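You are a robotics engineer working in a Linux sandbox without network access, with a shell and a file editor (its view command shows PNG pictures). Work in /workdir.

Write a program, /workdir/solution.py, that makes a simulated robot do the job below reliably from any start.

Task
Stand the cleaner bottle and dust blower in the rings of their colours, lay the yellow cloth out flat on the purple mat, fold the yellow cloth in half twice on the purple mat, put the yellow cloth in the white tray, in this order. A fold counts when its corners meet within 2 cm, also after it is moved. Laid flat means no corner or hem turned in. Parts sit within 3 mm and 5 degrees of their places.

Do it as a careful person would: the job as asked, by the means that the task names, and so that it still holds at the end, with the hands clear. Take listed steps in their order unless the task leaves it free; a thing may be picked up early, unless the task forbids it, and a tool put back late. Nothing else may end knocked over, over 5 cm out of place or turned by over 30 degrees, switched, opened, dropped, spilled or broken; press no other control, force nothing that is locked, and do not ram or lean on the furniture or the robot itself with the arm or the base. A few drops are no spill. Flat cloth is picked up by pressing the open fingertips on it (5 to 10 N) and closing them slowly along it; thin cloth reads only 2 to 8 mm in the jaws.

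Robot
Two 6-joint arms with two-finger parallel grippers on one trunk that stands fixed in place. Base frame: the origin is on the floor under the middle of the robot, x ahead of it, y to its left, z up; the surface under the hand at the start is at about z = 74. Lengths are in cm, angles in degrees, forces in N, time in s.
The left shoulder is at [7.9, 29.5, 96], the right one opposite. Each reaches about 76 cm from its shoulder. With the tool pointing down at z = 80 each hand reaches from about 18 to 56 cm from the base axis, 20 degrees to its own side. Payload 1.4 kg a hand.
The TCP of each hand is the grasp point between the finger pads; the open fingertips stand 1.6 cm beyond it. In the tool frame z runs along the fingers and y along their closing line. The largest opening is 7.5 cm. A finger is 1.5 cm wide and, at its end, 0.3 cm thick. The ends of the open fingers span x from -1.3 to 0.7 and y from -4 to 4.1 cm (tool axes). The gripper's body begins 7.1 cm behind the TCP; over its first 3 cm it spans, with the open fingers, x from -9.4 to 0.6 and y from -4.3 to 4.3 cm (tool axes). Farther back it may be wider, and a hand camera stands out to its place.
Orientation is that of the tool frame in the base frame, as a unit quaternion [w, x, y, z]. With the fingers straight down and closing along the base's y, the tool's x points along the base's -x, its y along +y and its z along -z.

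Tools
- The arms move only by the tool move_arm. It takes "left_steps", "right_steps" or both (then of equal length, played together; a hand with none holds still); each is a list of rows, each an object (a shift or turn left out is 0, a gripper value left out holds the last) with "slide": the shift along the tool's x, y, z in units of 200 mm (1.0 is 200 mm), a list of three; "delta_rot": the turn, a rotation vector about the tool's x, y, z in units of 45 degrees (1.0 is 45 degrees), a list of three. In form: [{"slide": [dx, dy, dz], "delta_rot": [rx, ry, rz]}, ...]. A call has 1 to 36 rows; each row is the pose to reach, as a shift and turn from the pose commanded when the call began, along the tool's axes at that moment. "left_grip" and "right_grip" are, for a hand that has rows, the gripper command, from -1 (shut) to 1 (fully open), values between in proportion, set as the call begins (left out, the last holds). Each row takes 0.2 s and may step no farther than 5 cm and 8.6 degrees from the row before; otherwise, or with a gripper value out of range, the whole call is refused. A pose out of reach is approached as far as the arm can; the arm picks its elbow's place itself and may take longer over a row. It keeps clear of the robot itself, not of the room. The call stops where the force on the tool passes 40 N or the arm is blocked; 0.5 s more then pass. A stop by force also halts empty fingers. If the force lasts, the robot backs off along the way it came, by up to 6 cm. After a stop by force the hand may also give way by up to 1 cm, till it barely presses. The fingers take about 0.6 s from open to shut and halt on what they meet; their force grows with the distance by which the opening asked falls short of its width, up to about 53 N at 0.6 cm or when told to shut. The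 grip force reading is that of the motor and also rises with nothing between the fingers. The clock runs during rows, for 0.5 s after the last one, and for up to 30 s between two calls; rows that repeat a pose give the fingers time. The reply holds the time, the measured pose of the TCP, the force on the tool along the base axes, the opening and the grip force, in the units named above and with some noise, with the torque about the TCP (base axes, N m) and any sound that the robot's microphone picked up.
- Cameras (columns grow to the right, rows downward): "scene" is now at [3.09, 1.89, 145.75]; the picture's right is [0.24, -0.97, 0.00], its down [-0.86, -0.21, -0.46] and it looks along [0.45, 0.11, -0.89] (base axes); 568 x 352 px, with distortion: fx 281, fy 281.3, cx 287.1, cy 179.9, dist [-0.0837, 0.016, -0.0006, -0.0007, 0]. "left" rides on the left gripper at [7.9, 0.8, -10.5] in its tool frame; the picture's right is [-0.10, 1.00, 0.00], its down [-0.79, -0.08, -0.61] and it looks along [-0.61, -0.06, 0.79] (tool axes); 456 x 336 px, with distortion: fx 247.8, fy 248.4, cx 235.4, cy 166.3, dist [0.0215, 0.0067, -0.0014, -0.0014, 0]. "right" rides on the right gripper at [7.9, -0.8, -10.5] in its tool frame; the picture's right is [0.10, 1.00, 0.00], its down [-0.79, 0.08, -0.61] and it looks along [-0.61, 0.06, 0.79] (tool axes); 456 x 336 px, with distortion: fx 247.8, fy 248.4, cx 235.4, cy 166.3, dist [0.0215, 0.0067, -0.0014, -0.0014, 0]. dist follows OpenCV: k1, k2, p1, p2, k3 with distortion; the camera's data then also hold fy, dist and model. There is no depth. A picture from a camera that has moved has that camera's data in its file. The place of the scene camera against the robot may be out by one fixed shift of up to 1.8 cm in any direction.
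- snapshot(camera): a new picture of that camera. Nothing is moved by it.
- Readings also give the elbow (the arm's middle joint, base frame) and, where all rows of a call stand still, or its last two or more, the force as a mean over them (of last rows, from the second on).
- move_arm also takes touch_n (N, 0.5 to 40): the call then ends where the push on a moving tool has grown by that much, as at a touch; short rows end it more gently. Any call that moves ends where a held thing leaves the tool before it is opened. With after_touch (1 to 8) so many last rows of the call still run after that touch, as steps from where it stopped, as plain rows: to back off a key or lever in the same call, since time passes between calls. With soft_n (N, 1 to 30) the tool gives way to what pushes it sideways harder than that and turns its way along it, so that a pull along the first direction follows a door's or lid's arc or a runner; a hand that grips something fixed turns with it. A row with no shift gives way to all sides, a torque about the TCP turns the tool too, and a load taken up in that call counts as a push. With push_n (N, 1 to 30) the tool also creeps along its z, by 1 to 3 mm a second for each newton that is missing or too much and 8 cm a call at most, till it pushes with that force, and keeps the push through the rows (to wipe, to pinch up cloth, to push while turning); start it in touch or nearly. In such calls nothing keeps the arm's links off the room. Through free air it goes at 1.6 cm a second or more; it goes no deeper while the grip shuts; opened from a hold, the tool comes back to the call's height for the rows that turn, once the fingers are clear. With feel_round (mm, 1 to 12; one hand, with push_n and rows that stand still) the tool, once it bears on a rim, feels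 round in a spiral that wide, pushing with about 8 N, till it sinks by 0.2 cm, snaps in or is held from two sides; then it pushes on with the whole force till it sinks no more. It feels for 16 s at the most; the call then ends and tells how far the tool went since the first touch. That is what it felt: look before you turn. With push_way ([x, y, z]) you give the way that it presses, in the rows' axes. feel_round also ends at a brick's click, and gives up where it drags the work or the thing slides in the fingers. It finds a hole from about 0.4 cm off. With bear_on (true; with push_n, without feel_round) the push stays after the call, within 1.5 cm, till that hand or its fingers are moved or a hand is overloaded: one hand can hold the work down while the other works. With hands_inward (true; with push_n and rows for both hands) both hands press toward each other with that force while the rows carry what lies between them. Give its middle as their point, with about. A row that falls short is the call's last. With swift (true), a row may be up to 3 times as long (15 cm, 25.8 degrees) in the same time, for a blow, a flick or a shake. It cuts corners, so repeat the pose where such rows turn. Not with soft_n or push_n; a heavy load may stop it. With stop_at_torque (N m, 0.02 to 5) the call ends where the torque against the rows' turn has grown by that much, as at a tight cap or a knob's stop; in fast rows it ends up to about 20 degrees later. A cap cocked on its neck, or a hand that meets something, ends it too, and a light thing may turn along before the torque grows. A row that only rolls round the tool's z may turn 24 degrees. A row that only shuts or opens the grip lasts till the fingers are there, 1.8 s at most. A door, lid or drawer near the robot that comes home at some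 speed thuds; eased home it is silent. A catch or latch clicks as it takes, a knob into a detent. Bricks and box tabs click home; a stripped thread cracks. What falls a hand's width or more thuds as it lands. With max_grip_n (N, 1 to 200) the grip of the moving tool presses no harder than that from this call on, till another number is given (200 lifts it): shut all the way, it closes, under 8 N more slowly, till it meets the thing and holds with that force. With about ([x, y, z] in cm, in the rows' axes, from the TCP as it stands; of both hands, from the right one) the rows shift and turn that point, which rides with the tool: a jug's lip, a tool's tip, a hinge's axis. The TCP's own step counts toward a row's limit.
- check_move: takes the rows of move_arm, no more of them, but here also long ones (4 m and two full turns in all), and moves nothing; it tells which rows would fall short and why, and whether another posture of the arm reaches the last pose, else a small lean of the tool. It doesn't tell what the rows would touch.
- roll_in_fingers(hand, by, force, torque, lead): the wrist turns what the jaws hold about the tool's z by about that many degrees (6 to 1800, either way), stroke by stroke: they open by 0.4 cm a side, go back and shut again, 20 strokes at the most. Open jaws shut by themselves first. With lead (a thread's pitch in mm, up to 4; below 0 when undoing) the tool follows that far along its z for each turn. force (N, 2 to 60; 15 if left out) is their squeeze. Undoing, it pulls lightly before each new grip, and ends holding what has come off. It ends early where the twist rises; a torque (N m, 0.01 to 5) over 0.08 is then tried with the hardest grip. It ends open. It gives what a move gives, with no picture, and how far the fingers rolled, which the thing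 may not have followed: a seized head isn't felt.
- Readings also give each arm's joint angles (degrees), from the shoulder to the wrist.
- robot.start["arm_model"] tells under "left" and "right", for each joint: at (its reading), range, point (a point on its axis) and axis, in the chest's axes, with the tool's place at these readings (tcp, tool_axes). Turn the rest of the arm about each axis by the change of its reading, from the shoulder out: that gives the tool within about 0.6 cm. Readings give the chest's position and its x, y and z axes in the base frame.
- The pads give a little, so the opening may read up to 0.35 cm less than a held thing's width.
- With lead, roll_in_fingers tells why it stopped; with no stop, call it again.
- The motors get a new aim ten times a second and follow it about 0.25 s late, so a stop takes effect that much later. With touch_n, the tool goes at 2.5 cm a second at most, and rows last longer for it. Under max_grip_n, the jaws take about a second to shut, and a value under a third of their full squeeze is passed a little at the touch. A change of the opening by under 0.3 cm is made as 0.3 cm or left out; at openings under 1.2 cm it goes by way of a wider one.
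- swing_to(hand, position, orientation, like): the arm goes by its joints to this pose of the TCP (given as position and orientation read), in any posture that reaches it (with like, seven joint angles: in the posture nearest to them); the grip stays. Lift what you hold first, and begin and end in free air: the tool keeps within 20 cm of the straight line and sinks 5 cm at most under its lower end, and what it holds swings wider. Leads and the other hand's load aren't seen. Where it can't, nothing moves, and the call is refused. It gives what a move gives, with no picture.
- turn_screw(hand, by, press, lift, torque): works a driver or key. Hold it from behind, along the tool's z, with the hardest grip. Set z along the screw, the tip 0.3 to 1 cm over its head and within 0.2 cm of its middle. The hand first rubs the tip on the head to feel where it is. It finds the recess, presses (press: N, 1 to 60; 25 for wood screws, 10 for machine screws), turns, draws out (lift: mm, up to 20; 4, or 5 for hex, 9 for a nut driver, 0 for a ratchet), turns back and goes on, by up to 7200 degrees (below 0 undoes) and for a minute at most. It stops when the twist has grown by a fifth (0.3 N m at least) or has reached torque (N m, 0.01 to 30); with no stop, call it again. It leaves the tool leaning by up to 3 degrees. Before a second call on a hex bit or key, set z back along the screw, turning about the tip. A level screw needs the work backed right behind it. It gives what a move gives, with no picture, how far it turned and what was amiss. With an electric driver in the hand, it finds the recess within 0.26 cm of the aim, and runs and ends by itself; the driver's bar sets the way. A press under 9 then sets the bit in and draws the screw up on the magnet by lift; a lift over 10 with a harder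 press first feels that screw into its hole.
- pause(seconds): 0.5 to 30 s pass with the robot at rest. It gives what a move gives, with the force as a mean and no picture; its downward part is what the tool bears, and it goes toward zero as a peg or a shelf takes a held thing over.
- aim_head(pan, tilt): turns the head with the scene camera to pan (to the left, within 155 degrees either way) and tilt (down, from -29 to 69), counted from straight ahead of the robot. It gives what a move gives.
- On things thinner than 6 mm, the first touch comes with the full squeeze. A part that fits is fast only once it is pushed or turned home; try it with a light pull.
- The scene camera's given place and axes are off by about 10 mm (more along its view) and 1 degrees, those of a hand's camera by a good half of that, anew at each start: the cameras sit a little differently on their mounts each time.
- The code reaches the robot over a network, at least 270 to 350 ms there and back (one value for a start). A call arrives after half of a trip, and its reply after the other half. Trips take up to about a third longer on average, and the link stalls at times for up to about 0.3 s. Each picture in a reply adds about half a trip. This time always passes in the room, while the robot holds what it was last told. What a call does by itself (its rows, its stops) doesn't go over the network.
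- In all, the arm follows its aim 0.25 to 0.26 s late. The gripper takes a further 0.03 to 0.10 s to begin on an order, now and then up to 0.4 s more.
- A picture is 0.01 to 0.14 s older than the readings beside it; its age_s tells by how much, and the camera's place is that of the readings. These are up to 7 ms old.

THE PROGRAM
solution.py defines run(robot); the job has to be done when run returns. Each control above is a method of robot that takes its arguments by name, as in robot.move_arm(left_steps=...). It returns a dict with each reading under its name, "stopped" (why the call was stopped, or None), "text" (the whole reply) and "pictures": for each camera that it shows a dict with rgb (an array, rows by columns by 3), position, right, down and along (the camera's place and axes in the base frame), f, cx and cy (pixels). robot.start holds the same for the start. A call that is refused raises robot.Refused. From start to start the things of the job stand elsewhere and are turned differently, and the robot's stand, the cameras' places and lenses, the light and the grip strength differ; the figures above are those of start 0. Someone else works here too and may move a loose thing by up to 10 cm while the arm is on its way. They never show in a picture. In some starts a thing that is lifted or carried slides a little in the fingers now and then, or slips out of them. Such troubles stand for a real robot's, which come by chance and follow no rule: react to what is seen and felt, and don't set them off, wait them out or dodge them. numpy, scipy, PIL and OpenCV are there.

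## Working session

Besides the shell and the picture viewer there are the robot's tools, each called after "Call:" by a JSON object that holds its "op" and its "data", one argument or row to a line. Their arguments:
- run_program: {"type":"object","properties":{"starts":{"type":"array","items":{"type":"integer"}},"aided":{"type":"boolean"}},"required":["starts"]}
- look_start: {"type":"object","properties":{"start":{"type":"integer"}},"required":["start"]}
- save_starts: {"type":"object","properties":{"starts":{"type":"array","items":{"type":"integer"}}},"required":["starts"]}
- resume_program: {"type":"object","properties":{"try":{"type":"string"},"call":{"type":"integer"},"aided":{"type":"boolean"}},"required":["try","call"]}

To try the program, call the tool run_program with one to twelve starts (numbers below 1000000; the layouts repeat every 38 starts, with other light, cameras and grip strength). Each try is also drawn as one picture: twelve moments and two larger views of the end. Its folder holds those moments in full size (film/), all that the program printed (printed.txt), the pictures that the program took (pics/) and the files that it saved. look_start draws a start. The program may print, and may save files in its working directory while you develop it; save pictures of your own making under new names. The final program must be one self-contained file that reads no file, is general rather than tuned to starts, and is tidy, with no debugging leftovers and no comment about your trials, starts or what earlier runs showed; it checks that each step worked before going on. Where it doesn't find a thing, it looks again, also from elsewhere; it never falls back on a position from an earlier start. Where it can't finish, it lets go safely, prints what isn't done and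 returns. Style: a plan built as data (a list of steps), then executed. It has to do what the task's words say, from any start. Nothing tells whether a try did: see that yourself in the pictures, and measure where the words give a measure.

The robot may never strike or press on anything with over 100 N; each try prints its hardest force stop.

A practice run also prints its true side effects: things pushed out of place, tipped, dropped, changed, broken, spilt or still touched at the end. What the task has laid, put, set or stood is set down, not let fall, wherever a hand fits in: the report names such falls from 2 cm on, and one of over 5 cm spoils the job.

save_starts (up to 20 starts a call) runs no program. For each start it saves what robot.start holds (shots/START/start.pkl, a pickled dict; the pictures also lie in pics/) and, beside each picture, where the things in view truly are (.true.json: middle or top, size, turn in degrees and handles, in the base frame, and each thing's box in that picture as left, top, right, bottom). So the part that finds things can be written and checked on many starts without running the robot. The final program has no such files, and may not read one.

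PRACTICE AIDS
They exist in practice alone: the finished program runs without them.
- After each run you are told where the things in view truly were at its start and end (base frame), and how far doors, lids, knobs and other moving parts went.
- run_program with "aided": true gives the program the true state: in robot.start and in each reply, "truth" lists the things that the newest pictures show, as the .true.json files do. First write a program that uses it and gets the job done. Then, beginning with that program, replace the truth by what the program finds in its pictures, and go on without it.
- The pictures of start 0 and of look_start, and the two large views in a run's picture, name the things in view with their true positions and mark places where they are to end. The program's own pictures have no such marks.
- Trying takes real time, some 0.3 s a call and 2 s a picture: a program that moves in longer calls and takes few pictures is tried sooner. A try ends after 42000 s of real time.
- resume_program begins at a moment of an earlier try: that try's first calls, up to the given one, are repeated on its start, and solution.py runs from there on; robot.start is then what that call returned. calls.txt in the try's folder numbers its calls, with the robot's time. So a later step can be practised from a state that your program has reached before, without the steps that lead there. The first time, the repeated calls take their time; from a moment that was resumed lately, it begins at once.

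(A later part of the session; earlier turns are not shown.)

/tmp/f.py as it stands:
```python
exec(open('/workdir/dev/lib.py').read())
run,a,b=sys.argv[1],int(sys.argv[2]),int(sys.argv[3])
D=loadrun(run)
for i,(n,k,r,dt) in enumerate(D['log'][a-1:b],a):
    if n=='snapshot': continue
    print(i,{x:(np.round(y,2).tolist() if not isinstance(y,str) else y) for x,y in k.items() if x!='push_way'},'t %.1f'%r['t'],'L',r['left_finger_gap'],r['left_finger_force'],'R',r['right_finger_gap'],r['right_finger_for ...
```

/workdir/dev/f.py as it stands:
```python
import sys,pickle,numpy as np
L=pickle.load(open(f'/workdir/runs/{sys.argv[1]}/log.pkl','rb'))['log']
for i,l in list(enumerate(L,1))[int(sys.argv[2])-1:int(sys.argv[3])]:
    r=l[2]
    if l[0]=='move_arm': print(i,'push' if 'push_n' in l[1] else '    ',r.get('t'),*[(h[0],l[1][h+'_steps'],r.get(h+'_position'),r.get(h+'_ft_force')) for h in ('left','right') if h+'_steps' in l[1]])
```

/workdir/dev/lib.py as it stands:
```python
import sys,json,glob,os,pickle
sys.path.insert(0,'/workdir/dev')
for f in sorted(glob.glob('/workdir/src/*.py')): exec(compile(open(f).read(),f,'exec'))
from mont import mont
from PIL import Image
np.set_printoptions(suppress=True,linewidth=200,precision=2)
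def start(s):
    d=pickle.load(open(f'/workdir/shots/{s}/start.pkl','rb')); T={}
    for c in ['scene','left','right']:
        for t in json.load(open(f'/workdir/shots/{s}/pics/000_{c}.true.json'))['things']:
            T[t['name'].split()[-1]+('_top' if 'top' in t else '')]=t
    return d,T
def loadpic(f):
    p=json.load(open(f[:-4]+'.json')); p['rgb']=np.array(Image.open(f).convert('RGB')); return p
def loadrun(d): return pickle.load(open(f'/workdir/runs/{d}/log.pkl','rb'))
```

View /workdir/view/a.png

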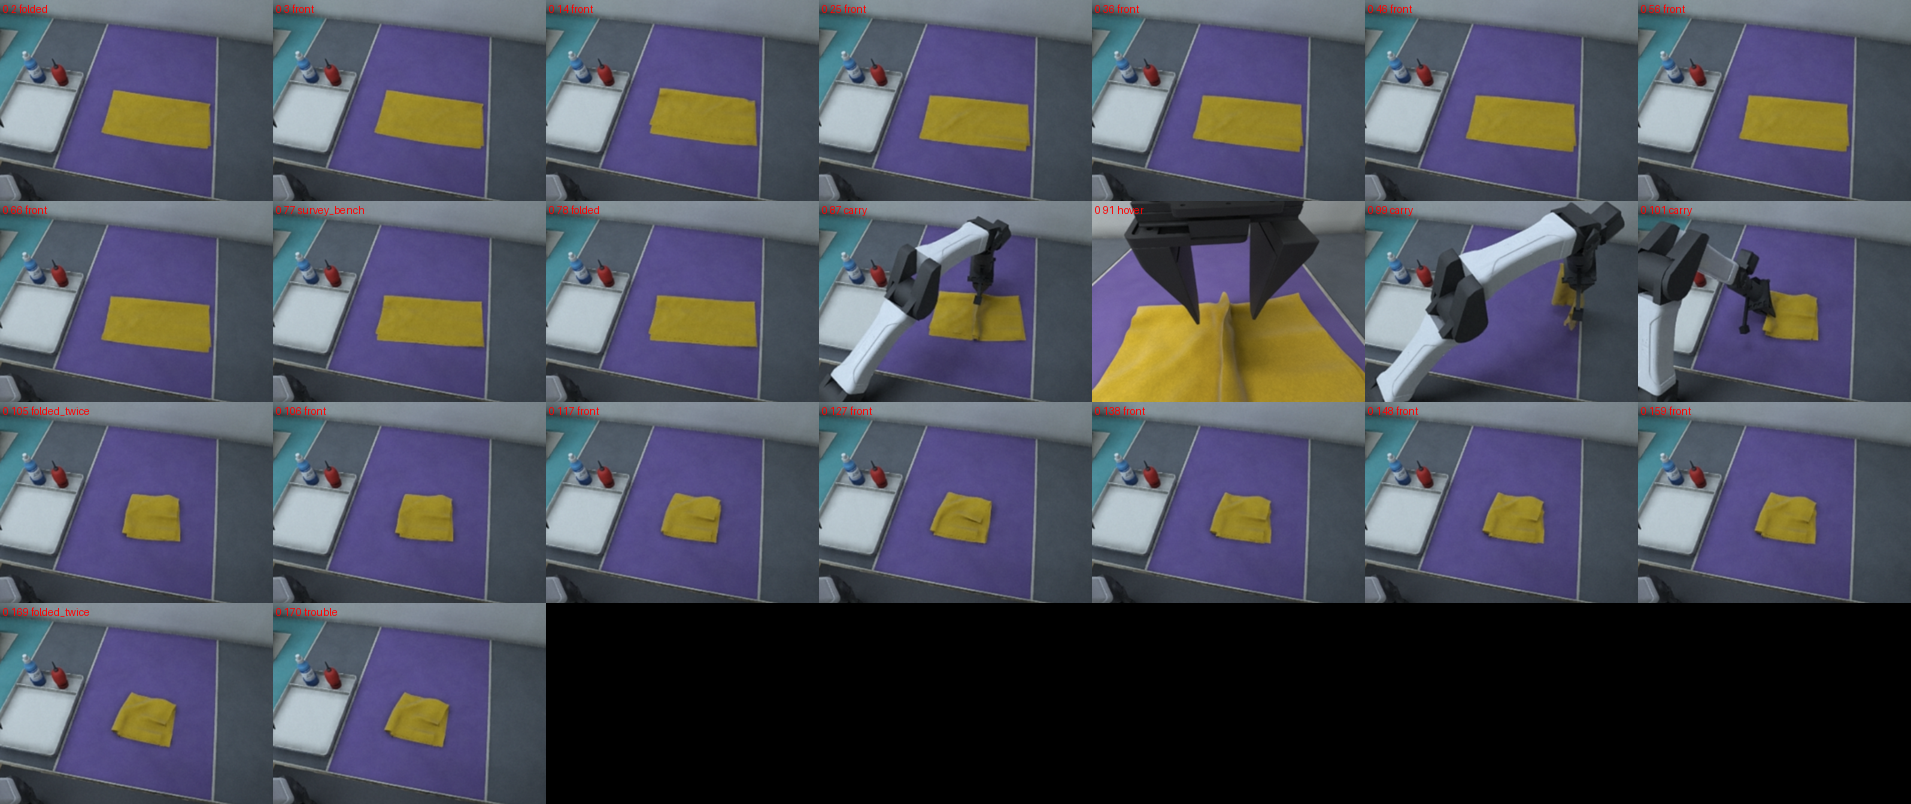

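```bash
cd /workdir && for r in 070 072 065 066 056 054 055; do echo "## $r"; grep -E "  <|pinch|FOLD1|rough1" runs/${r}_start0/dbg.txt | head -8 | sed -e 's/sides.*//' | cut -c1-150; done; python dev/f.py 072_start0 4 12;  python dev/f.py 070_start0 4 10
```

```text
## 070
[3]   <survey_bench> t=356 open 0.99 top 0.7 (24.7 22.1 0.1) (60.1 21.5 0.2) (60.1 -13.7 0.4) (24.4 -13.5 0.6) 
[9]   <c> t=369 open 0.89 top 1.7 (28.3 22.9 0.1) (58.2 21.7 0.2) (58.6 -13.9 0.3) (26.4 -12.8 0.6) 
[9] pinch left gap 0.20 far-near -1.70 right gap 0.22 far-near -2.79
[11]   <hang> t=374 open 0.11 top 21.4 (56.3 22.5 3.7) (58.0 20.8 5.3) (57.8 -14.3 5.6) (55.8 -13.1 2.2) 
[13]   <laid> t=380 open 0.48 top 2.8 (47.4 23.3 0.3) (47.1 21.8 0.4) (48.2 -13.6 0.4) (50.5 -12.2 0.1) 
[17]   <fold1> t=388 open 0.50 top 2.8 (47.4 23.3 0.3) (47.2 21.8 0.5) (48.2 -13.6 0.5) (50.5 -12.2 0.1) 
[17] == FOLD1 max 2.72  L 1.52 (-0.1 -1.5 0.2) R 2.72 (-2.3 -1.4 0.4)
[18]   <survey_bench> t=388 open 0.50 top 2.8 (47.4 23.3 0.3) (47.2 21.8 0.5) (48.2 -13.6 0.5) (50.5 -12.2 0.1) 
## 072
[3]   <flat> t=356 open 0.99 top 0.7 (24.7 22.1 0.1) (60.1 21.5 0.2) (60.1 -13.7 0.4) (24.4 -13.5 0.6) 
[11]    pinched left [42.5 16.5] yaw -90 lean 8 gap 0.26 right [ 42.9 -16.1] yaw 90 lean 8 gap 0.28
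[13]   <carry> t=385 open 0.09 top 22.0 (23.7 21.4 4.4) (25.7 20.4 4.2) (24.1 -14.9 6.0) (23.7 -13.8 5.0) 
[15]   <carry> t=391 open 0.48 top 3.7 (34.0 21.6 0.1) (33.7 20.6 0.1) (35.2 -15.2 0.1) (34.0 -14.1 0.7) 
[19]   <folded> t=399 open 0.51 top 1.5 (34.0 21.6 0.1) (33.7 20.6 0.1) (35.2 -15.2 0.1) (34.0 -14.1 0.6) 
[19] == rough1 max 1.70  L 1.04 (0.3 1.0 0.0) R 1.70 (-1.2 1.1 0.5)
[60]   <folded> t=466 open 0.45 top 2.8 (39.0 21.8 0.4) (38.8 20.9 0.1) (33.9 -14.3 0.2) (33.7 -13.3 0.9) 
[60] == FOLD1 max 1.24  L 0.97 (0.2 0.9 0.3) R 1.24 (-0.2 1.0 0.7)
## 065
[3]   <survey_bench> t=356 open 0.99 top 0.7 (24.7 22.1 0.1) (60.1 21.5 0.2) (60.1 -13.7 0.4) (24.4 -13.5 0.6) 
[4]   <c> t=356 open 0.99 top 0.7 (24.7 22.1 0.1) (60.1 21.5 0.2) (60.1 -13.7 0.4) (24.4 -13.5 0.6) 
[37]   <c> t=414 open 0.99 top 0.7 (24.7 22.1 0.1) (60.1 21.5 0.2) (60.1 -13.7 0.4) (24.4 -13.5 0.6) 
[42]   <c> t=421 open 0.99 top 0.7 (24.7 22.1 0.1) (60.1 21.5 0.2) (60.1 -13.7 0.4) (24.4 -13.5 0.6) 
[44]   <c> t=425 open 0.96 top 1.6 (26.6 22.7 0.1) (58.4 22.2 0.2) (60.1 -13.3 0.3) (24.4 -12.9 0.6) 
[52]   <c> t=436 open 0.96 top 1.7 (26.7 22.7 0.1) (58.4 22.2 0.2) (60.1 -13.3 0.3) (24.4 -12.9 0.6) 
[54]   <c> t=440 open 0.92 top 1.5 (26.0 22.1 0.1) (59.0 21.2 0.2) (58.1 -14.4 0.3) (26.1 -13.6 0.6) 
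[58]   <c> t=449 open 0.92 top 2.0 (26.0 22.1 0.1) (59.0 21.2 0.2) (58.1 -14.4 0.3) (26.1 -13.6 0.6) 
## 066
[3]   <survey_bench> t=356 open 0.99 top 0.7 (24.7 22.1 0.1) (60.1 21.5 0.2) (60.1 -13.7 0.4) (24.4 -13.5 0.6) 
[4]   <c> t=356 open 0.99 top 0.7 (24.7 22.1 0.1) (60.1 21.5 0.2) (60.1 -13.7 0.4) (24.4 -13.5 0.6) 
[10]   <c> t=374 open 0.89 top 1.5 (27.8 22.7 0.1) (57.7 21.7 0.2) (58.2 -13.9 0.3) (26.0 -13.0 0.6) 
[10] pinch left gap 0.22 far-near 0.52 right gap 0.58 far-near -0.24
[12]   <hang> t=379 open 0.10 top 21.7 (56.5 22.4 5.4) (58.5 21.0 4.3) (57.9 -14.1 4.1) (56.6 -13.2 4.0) 
[14]   <laid> t=385 open 0.49 top 2.8 (47.5 22.8 0.3) (49.3 21.8 0.2) (49.6 -13.8 0.5) (49.0 -12.9 0.1) 
[18]   <fold1> t=394 open 0.51 top 2.0 (47.5 22.8 0.3) (49.3 21.7 0.2) (49.6 -13.8 0.5) (49.0 -12.9 0.1) 
[18] == FOLD1 max 2.20  L 2.20 (-1.9 1.1 0.1) R 1.15 (0.6 -0.9 0.4)
## 056
[2]   <survey_bench> t=330 open 0.97 top 1.5 (30.4 21.5 0.3) (65.0 20.3 1.1) (63.2 -15.0 0.5) (28.7 -11.8 1.4) 
[3]   <c> t=330 open 0.97 top 1.5 (30.4 21.5 0.3) (65.0 20.3 1.1) (63.2 -15.0 0.5) (28.7 -11.8 1.4) 
[11]    pinched left [47.3 15.7] yaw -93 lean 8 gap 0.26 right [ 46.2 -15.7] yaw 87 lean 8 gap 0.25
[13]   <hang> t=359 open 0.10 top 21.8 (56.8 20.7 4.7) (58.9 20.5 4.9) (57.3 -14.3 4.4) (54.9 -13.1 4.5) 
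[15]   <laid> t=365 open 0.47 top 3.0 (48.3 21.4 0.7) (48.5 21.4 1.8) (48.9 -13.8 1.2) (48.6 -13.0 0.1) 
[19]   <fold1> t=373 open 0.49 top 1.9 (48.3 21.4 0.6) (48.6 21.4 1.7) (48.9 -13.8 1.2) (48.6 -13.0 0.1) 
[19] == FOLD1 max 1.39  L 1.14 (0.3 -0.0 1.1) R 1.39 (0.3 -0.8 1.1)
## 054
[2]   <survey_bench> t=330 open 0.97 top 1.5 (30.4 21.5 0.3) (65.0 20.3 1.1) (63.2 -15.0 0.5) (28.7 -11.8 1.4) 
[3]   <c> t=330 open 0.97 top 1.5 (30.4 21.5 0.3) (65.0 20.3 1.1) (63.2 -15.0 0.5) (28.7 -11.8 1.4) 
[11]    pinched left [47.3 15.7] yaw -93 lean 8 gap 0.26 right [ 46.2 -15.7] yaw 87 lean 8 gap 0.25
    d.pinch(points, axes, 1); span = d.apart(); x0, y0 = d.middle()
## 055
[2]   <survey_bench> t=330 open 0.97 top 1.5 (30.4 21.5 0.3) (65.0 20.3 1.1) (63.2 -15.0 0.5) (28.7 -11.8 1.4) 
[3]   <c> t=330 open 0.97 top 1.5 (30.4 21.5 0.3) (65.0 20.3 1.1) (63.2 -15.0 0.5) (28.7 -11.8 1.4) 
[11]    pinched left [47.3 15.7] yaw -93 lean 8 gap 0.26 right [ 46.2 -15.7] yaw 87 lean 8 gap 0.25
    d.pinch(points, axes, 1); span = d.apart(); x0, y0 = d.middle()
4      361.2 ('l', 21, [43.15, 20.98, 79.67], [-1.4, 0.7, 2.1])
5      365.4 ('r', 17, [44.5, -11.31, 79.9], [-2.4, -2.2, -0.2])
6      366.5 ('l', 1, [43.27, 20.7, 78.11], [-2.3, 1.0, 0.4]) ('r', 1, [44.47, -11.08, 78.85], [-2.5, -1.1, 0.7])
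7      367.9 ('l', 3, [43.13, 20.64, 76.26], [-2.1, 1.7, 0.7]) ('r', 3, [44.46, -11.04, 76.99], [-0.9, -0.7, 0.8])
8 push 369.6 ('l', 4, [43.14, 20.7, 75.68], [-0.2, -0.1, 9.6]) ('r', 4, [44.48, -11.0, 76.02], [-1.7, -1.1, 7.2])
9 push 371.2 ('l', 4, [43.16, 20.69, 75.7], [-3.1, 1.4, 9.0]) ('r', 4, [44.47, -11.01, 76.0], [-0.7, -0.5, 8.6])
10 push 378.5 ('l', 8, [43.13, 20.77, 75.67], [-1.5, -0.8, 8.8]) ('r', 8, [44.24, -11.15, 75.96], [-2.2, -0.8, 9.2])
11      379.9 ('l', 3, [43.09, 20.79, 76.87], [-0.2, -0.5, -0.4]) ('r', 3, [44.46, -10.91, 77.43], [3.2, 2.2, -2.4])
12      384.6 ('l', 19, [26.74, 20.44, 96.16], [0.6, -1.2, 0.0]) ('r', 19, [26.96, -11.32, 96.97], [1.6, 2.0, 0.7])
4      361.2 ('l', 21, [44.24, 20.98, 80.7], [-1.3, 0.6, 2.2]) ('r', 21, [45.51, -11.27, 81.03], [-2.4, -1.9, 0.8])
5      362.9 ('l', 4, [44.45, 20.61, 76.53], [-0.7, 0.9, 1.2]) ('r', 4, [45.63, -11.1, 77.17], [-0.3, 0.3, 0.9])
6 push 364.5 ('l', 4, [44.37, 20.64, 75.7], [-0.4, -0.2, 8.8]) ('r', 4, [45.67, -11.06, 76.08], [-2.8, -1.7, 4.7])
7 push 366.1 ('l', 4, [44.37, 20.65, 75.7], [-0.5, -0.8, 8.1]) ('r', 4, [45.64, -11.07, 76.01], [-2.0, -1.0, 8.0])
8 push 369.0 ('l', 8, [44.47, 20.64, 75.68], [-1.2, 0.3, 9.5]) ('r', 8, [45.61, -11.04, 75.97], [-3.1, -1.1, 9.4])
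10      373.9 ('l', 18, [56.74, 20.6, 95.49], [3.0, -1.3, 0.3]) ('r', 18, [57.21, -11.88, 96.71], [6.9, 2.1, 0.9])
```

```bash
cd /workdir && wc -l src/*.py dev/x.py dev/y.py dev/hooks.py && cat src/10_geometry.py src/20_rig.py
```

```text
   229 src/10_geometry.py
   137 src/20_rig.py
   176 src/30_survey.py
   175 src/40_things.py
   147 src/50_sheet.py
   168 src/60_job.py
   311 src/70_stand.py
   354 src/80_cloth.py
   125 src/85_fold.py
    35 src/90_plan.py
    88 dev/x.py
   134 dev/y.py
    88 dev/hooks.py
  2167 total
import collections
import math

import cv2
import numpy as np
from scipy.spatial.transform import Rotation

HANDS = ("left", "right")
UP = np.array([0.0, 0.0, 1.0])
FINGERS_DOWN = np.diag([-1.0, 1.0, -1.0])
TIP = 1.6             # the fingertips stand this far beyond the TCP
JAWS = 7.5            # largest opening

# Hue and its leeway, range of saturation, range of brightness.
COLOURS = {"purple": (266, 30, (0.2, 1), (0.1, 1)), "yellow": (48, 17, (0.28, 1), (0.06, 1)),
           "red": (2, 20, (0.4, 1), (0.08, 1)), "blue": (214, 21, (0.33, 1), (0.1, 1)),
           "pale": (0, 180, (0, 0.27), (0.25, 1)), "black": (0, 180, (0, 1), (0, 0.27))}


class Trouble(Exception):
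    """A step cannot be finished."""


class Setback(Exception):
    """One attempt at a step has failed."""


# ---------------------------------------------------------------- geometry

def turn(vector):
    """Rotation matrix of a rotation vector in degrees."""
    return Rotation.from_rotvec(np.array(vector, float), degrees=True).as_matrix()


def turn_of(matrix):
    return Rotation.from_matrix(matrix).as_rotvec(degrees=True)


def unit(v):
    v = np.asarray(v, float)
    return v / (np.linalg.norm(v, axis=-1, keepdims=True) + 1e-12)


def length(v):
    return np.linalg.norm(v, axis=-1)


def heading(degrees):
    return np.array([math.cos(math.radians(degrees)), math.sin(math.radians(degrees))])


def bearing(v):
    return math.degrees(math.atan2(v[1], v[0]))


def wrap(degrees, period=360.0):
    return (degrees + period / 2) % period - period / 2


def left_of(v):
    v = np.asarray(v, float)
    return np.stack([-v[..., 1], v[..., 0]], -1)


def at(xy, z):
    xy = np.asarray(xy, float)[..., :2]
    return np.concatenate([xy, np.broadcast_to(z, xy.shape[:-1])[..., None]], -1)


def facing(yaw, lean=0.0, roll=0.0):
    """Tool axes with the camera looking along yaw and the fingers leaning that way from straight down."""
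    return turn([0, 0, yaw]) @ turn([0, -lean, 0]) @ FINGERS_DOWN @ turn([0, 0, roll])


def other(hand):
    return HANDS[hand == "left"]


class Linkage:
    """Closed-form kinematics of one arm, with its lengths taken from the arm model."""

    JOINTS = [0, 1, 3, 4, 5, 6]

    def __init__(self, model, chest):
        points = np.array(model["point"], float)[self.JOINTS] + chest
        axes = unit(np.array(model["axis"], float)[self.JOINTS])
        self.limits = np.array(model["range"], float)[self.JOINTS]
        self.base = points[0, :2]
        self.sign = np.sign(axes[0, 2])
        self.shoulder = np.array([length(points[1, :2] - self.base), points[1, 2]])
        self.upper = length(points[2] - points[1])
        self.fore = length(points[3] - points[2])
        reading = np.array(model["at"], float)[self.JOINTS]
        out = at(heading(self.sign * reading[0]), 0)
        forearm = points[3] - points[2]
        self.crook = reading[1] + reading[2] - math.degrees(math.atan2(forearm @ out, forearm[2]))
        wrist = points[4] + axes[4] * ((points[3] - points[4]) @ axes[4])
        self.link = length(wrist - points[3])
        self.wrist = np.array(model["tool_axes"], float) @ (wrist - chest - model["tcp"])

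    def chain(self, q):
        """Shoulder, elbow and both wrist joints, then the TCP and the tool axes."""
        yaw = self.sign * q[0]
        out = at(heading(yaw), 0)
        joints = [at(self.base, self.shoulder[1]) + out * self.shoulder[0]]
        pitch = q[1] + q[2] + q[3]
        for size, angle in ((self.upper, q[1]), (self.fore, q[1] + q[2] - self.crook), (self.link, pitch)):
            joints.append(joints[-1] + size * (out * math.sin(math.radians(angle)) + UP * math.cos(math.radians(angle))))
        first, second, third = turn([[0, 0, yaw], [0, pitch - 180, 0], [self.sign * (90 - q[4]), 0, 0]])
        axes = first @ second @ third @ FINGERS_DOWN @ turn([0, 0, self.sign * q[5]])
        return np.array(joints), joints[-1] - axes @ self.wrist, axes

    def forward(self, q):
        return self.chain(q)[1:]

    def inverse(self, position, axes):
        """Joint angles for a tool pose; a negative elbow angle says that it is too far away."""
        wrist = position + axes @ self.wrist
        yaw = bearing(wrist[:2] - self.base)
        out = at(heading(yaw), 0)
        along = axes[:, 2]
        pitch = math.atan2(along @ out, along[2]) % (2 * math.pi)
        swing = math.degrees(math.asin(np.clip(along[:2] @ left_of(out), -1, 1)))
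        r = length(wrist[:2] - self.base) - self.shoulder[0] - self.link * math.sin(pitch)
        z = wrist[2] - self.shoulder[1] - self.link * math.cos(pitch)
        cosine = (r * r + z * z - self.upper ** 2 - self.fore ** 2) / (2 * self.upper * self.fore)
        bend = math.acos(min(max(cosine, -1), 1))
        shoulder = math.degrees(math.atan2(r, z) - math.atan2(self.fore * math.sin(bend), self.upper + self.fore * math.cos(bend)))
        elbow = math.degrees(bend) + self.crook - 200 * max(cosine - 1, 0)
        back = out * math.cos(pitch) - UP * math.sin(pitch)
        roll = math.degrees(math.atan2(-(back @ axes[:, 1]), back @ axes[:, 0]))
        return np.array([self.sign * yaw, shoulder, elbow, math.degrees(pitch) - shoulder - elbow,
                         90 - self.sign * swing, self.sign * roll])

    def slack(self, q):
        """Degrees left before a joint ends or the elbow is straight."""
        return min((q - self.limits[:, 0]).min(), (self.limits[:, 1] - q).min(), q[2] - self.crook - 12)


class View:
    """A picture with its camera: projects points of the room and casts rays through pixels."""

    def __init__(self, picture):
        self.rgb = np.asarray(picture["rgb"])
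        self.given = (np.array(picture["position"], float),
                      Rotation.from_matrix(np.array([picture[k] for k in ("right", "down", "along")], float).T).as_matrix())
        self.position, self.axes = self.given
        self.focal = picture["f"]
        self.lens = np.array([[picture["f"], 0, picture["cx"]], [0, picture.get("fy", picture["f"]), picture["cy"]], [0, 0, 1.0]])
        self.distortion = np.array(picture.get("dist", np.zeros(5)), float)
        self.smooth = cv2.GaussianBlur(self.rgb.astype(np.float32), (0, 0), 0.7)
        self.hue, self.saturation, self.value = cv2.split(cv2.cvtColor(self.smooth / 255, cv2.COLOR_RGB2HSV))
        self.colours = {}

    def project(self, points):
        local = (np.asarray(points, float) - self.position) @ self.axes
        x, y = np.moveaxis(local[..., :2] / np.maximum(local[..., 2:], 1e-3), -1, 0)
        r2 = np.minimum(x * x + y * y, 2.5)
        k1, k2, p1, p2, k3 = self.distortion
        gain = 1 + r2 * (k1 + r2 * (k2 + r2 * k3))
        u = x * gain + 2 * p1 * x * y + p2 * (r2 + 2 * x * x)
        v = y * gain + p1 * (r2 + 2 * y * y) + 2 * p2 * x * y
        return np.stack([u, v], -1) * self.lens.diagonal()[:2] + self.lens[:2, 2]

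    def local_rays(self, pixels):
        pixels = np.asarray(pixels, float)
        if not pixels.size:
            return np.zeros((0, 3))
        flat = cv2.undistortPointsIter(pixels.reshape(-1, 1, 2), self.lens, self.distortion, None, None,
                                       (cv2.TERM_CRITERIA_COUNT, 12, 0))
        return unit(at(flat.reshape(pixels.shape), 1.0))

    def rays(self, pixels):
        return self.local_rays(pixels) @ self.axes.T

    def on_plane(self, pixels, z):
        rays = self.rays(pixels)
        return self.position + rays * ((z - self.position[2]) / np.minimum(rays[..., 2:], -1e-3))

    def shows(self, pixels, margin=2):
        height, width = self.hue.shape
        return np.all((pixels >= margin) & (pixels <= np.array([width, height]) - 1 - margin), -1)

    def colour(self, name):
        """Which pixels have a named colour."""
        if name not in self.colours:
            hue, width, saturation, value = COLOURS[name]
            self.colours[name] = ((np.abs(wrap(self.hue - hue)) <= width) & (self.saturation >= saturation[0]) &
                                  (self.saturation <= saturation[1]) & (self.value >= value[0]) & (self.value <= value[1]))
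        return self.colours[name]


def sample(image, pixels):
    """Values of an image between its pixels; zero outside of it."""
    spots = np.asarray(pixels, np.float32)
    rows = spots.reshape(-1, spots.shape[-2] if spots.ndim > 1 else 1, 2)
    if not rows.size:
        return np.zeros(spots.shape[:-1] + image.shape[2:])
    return cv2.remap(np.asarray(image, np.float32), rows, None, cv2.INTER_LINEAR).reshape(spots.shape[:-1] + image.shape[2:])


def outlines(mask, least=100):
    found = cv2.findContours(mask.astype(np.uint8), cv2.RETR_EXTERNAL, cv2.CHAIN_APPROX_NONE)[0]
    return sorted((c[:, 0].astype(float) for c in found if cv2.contourArea(c) >= least), key=len, reverse=True)


def outward(outline, span=3):
    """Unit normals of a closed outline."""
    normals = unit(left_of(np.roll(outline, -span, 0) - np.roll(outline, span, 0)))
    return -normals * np.sign(cv2.contourArea(outline.astype(np.float32), True))


def steepest(image, pixels, normals, reach):
    """Where a grey image rises most along each normal, or a coloured one changes most, and by how much a pixel."""
    steps = np.arange(-reach - 0.5, reach + 0.51, 0.25)
    values = sample(image, pixels[:, None] + steps[:, None] * normals[:, None])
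    rise = values[:, 4:] - values[:, :-4]
    if rise.ndim == 3:
        rise = length(rise)
    peak = rise.max(1)
    near = np.abs(np.arange(rise.shape[1]) - rise.argmax(1)[:, None]) < 8
    weight = np.clip(rise - 0.7 * peak[:, None], 0, None) * near
    return pixels + normals * (weight @ steps[2:-2] / (weight.sum(1) + 1e-9))[:, None], peak


def grid(reach, step):
    """Points of a square grid round the origin."""
    ticks = np.arange(-reach, reach + step / 2, step)
    return np.stack(np.meshgrid(ticks, ticks, indexing="ij"), -1).reshape(-1, 2)


# ---------------------------------------------------------------- the robot

# Balls (x, y, z, radius in the tool's frame) that cover a finger, from its inner face on, and the rest of the hand.
FINGER_BALLS = np.array([(0, 0.15, 1, 0.6), (-1, 0.7, -2, 1.4), (-1, 1, -5.5, 1.5), (-4, 1, -5.5, 1.5), (-8, 1, -7, 1.5)])
HAND_BALLS = np.array([(-4.4, 0, -12, 4.6), (-4.4, 0, -17, 4.5), (8, 0, -11, 2.4)])
LIMB_RADII = (7.0, 5.5, 4.5)


def hand_balls(opening=JAWS):
    finger = FINGER_BALLS + [0, opening / 2, 0, 0]
    return np.vstack([finger, finger * [1, -1, 1, 1], HAND_BALLS])


def room_between(a, b):
    """The least distance between two sets of balls."""
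    return (length(a[:, None, :3] - b[:, :3]) - a[:, 3:] - b[:, 3]).min()


class Arm:
    """One arm: its linkage, its calibration and the pose that it was last told."""

    def __init__(self, hand, start):
        self.hand = hand
        self.linkage = Linkage(start["arm_model"][hand], np.array(start["chest position"], float))
        self.offsets = np.zeros(6)
        self.take(start)
        self.told = self.read
        self.adrift = False

    def take(self, reply):
        w, x, y, z = reply[self.hand + "_orientation"]
        self.read = np.array(reply[self.hand + "_position"], float), Rotation.from_quat([x, y, z, w]).as_matrix()
        self.joints = self.linkage.inverse(*self.read)
        self.gap = reply[self.hand + "_finger_gap"]
        self.force = np.array(reply.get(self.hand + "_mean force", reply[self.hand + "_ft_force"]), float)

    @property
    def pose(self):
        """Where the tool truly is."""
        return self.linkage.forward(self.joints + self.offsets)

    @property
    def goal(self):
        """Where the tool would truly be if it had followed its last command exactly."""
        return self.linkage.forward(self.linkage.inverse(*self.told) + self.offsets)

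    def command_for(self, pose):
        q = self.linkage.inverse(*pose)
        if q[2] <= self.linkage.crook:
            return pose
        return self.linkage.forward(q - self.offsets)

    def slack(self, pose):
        return self.linkage.slack(self.linkage.inverse(*pose) - self.offsets)

    def bearing_to(self, point):
        return bearing(np.asarray(point)[:2] - self.linkage.base)

    def balls(self, pose):
        """Balls that cover the whole arm when its tool has a pose."""
        joints, hand = self.linkage.chain(self.linkage.inverse(*pose))[0], hand_balls(4.5)
        limbs = [np.c_[np.linspace(a, b, 6), np.full(6, radius)] for a, b, radius in zip(joints, joints[1:], LIMB_RADII)]
        return np.vstack(limbs + [np.c_[pose[0] + hand[:, :3] @ pose[1].T, hand[:, 3]]])


def between(a, b, share):
    return a[0] + (b[0] - a[0]) * share, a[1] @ turn(turn_of(a[1].T @ b[1]) * share)


def shifted(pose, shift):
    return pose[0] + shift, pose[1]


def in_steps(starts, legs, step, twist=7.5):
    """Cuts the legs of a way into steps; a leg holds one pose for each hand."""
    rows = []
    for leg in legs:
        count = max(max(length(b[0] - a[0]) / step, length(turn_of(a[1].T @ b[1])) / twist) for a, b in zip(starts, leg))
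        count = max(1, math.ceil(count))
        rows += [[between(a, b, (i + 1) / count) for a, b in zip(starts, leg)] for i in range(count)]
        starts = leg
    return rows


class Rig:
    """The robot, moved by true poses in the base frame."""

    def __init__(self, robot):
        self.robot = robot
        self.arms = {hand: Arm(hand, robot.start) for hand in HANDS}

    def call(self, name, **arguments):
        reply = getattr(self.robot, name)(**arguments)
        if "left_position" in reply:
            for arm in self.arms.values():
                arm.take(reply)
        return reply

    def move(self, ways, step=3.5, hold=0, opening=None, exact=False, **options):
        """Moves the hands through their way points, step cm a row; says whether they got through.

        With exact, the command makes up for how far each hand now rests off its last command."""
        arms = [self.arms[hand] for hand in ways]
        ways = [way if isinstance(way, list) else [way] for way in ways.values()]
        if exact:
            ways = [[shifted(pose, np.clip(arm.goal[0] - arm.pose[0], -1, 1)) for pose in way] for arm, way in zip(arms, ways)]
        rows = in_steps([arm.goal for arm in arms], zip(*ways), step)
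        rows = [[arm.command_for(pose) for arm, pose in zip(arms, row)] for row in rows + rows[-1:] * hold]
        rows = in_steps([arm.told for arm in arms], rows, 4.9, 8.4)
        for first in range(0, len(rows), 36):
            part = rows[first:first + 36]
            arguments = dict(options)
            for arm, poses in zip(arms, zip(*part)):
                position, axes = arm.told
                arguments[arm.hand + "_steps"] = [{"slide": ((p - position) @ axes / 20).round(6).tolist(),
                                                   "delta_rot": (turn_of(axes.T @ a) / 45).round(6).tolist()} for p, a in poses]
                if opening is not None:
                    arguments[arm.hand + "_grip"] = 2 * opening / JAWS - 1
            reply = self.call("move_arm", **arguments)
            yielding = "push_n" in options or "soft_n" in options
            short = bool(reply["stopped"])
            for arm, pose in zip(arms, part[-1]):
                short |= not yielding and (length(arm.read[0] - pose[0]) > 2.5 or length(turn_of(arm.read[1].T @ pose[1])) > 8)
            for arm, pose in zip(arms, part[-1]):
                arm.told = arm.read if short or yielding or arm.adrift else pose
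                arm.adrift = short or yielding
            if short:
                return False
        return True

    def grip(self, hands, opening, **options):
        """Opens or shuts fingers with the hands at rest."""
        for hand in hands:
            options.update({hand + "_steps": [{}], hand + "_grip": 2 * opening / JAWS - 1})
        self.call("move_arm", **options)
```

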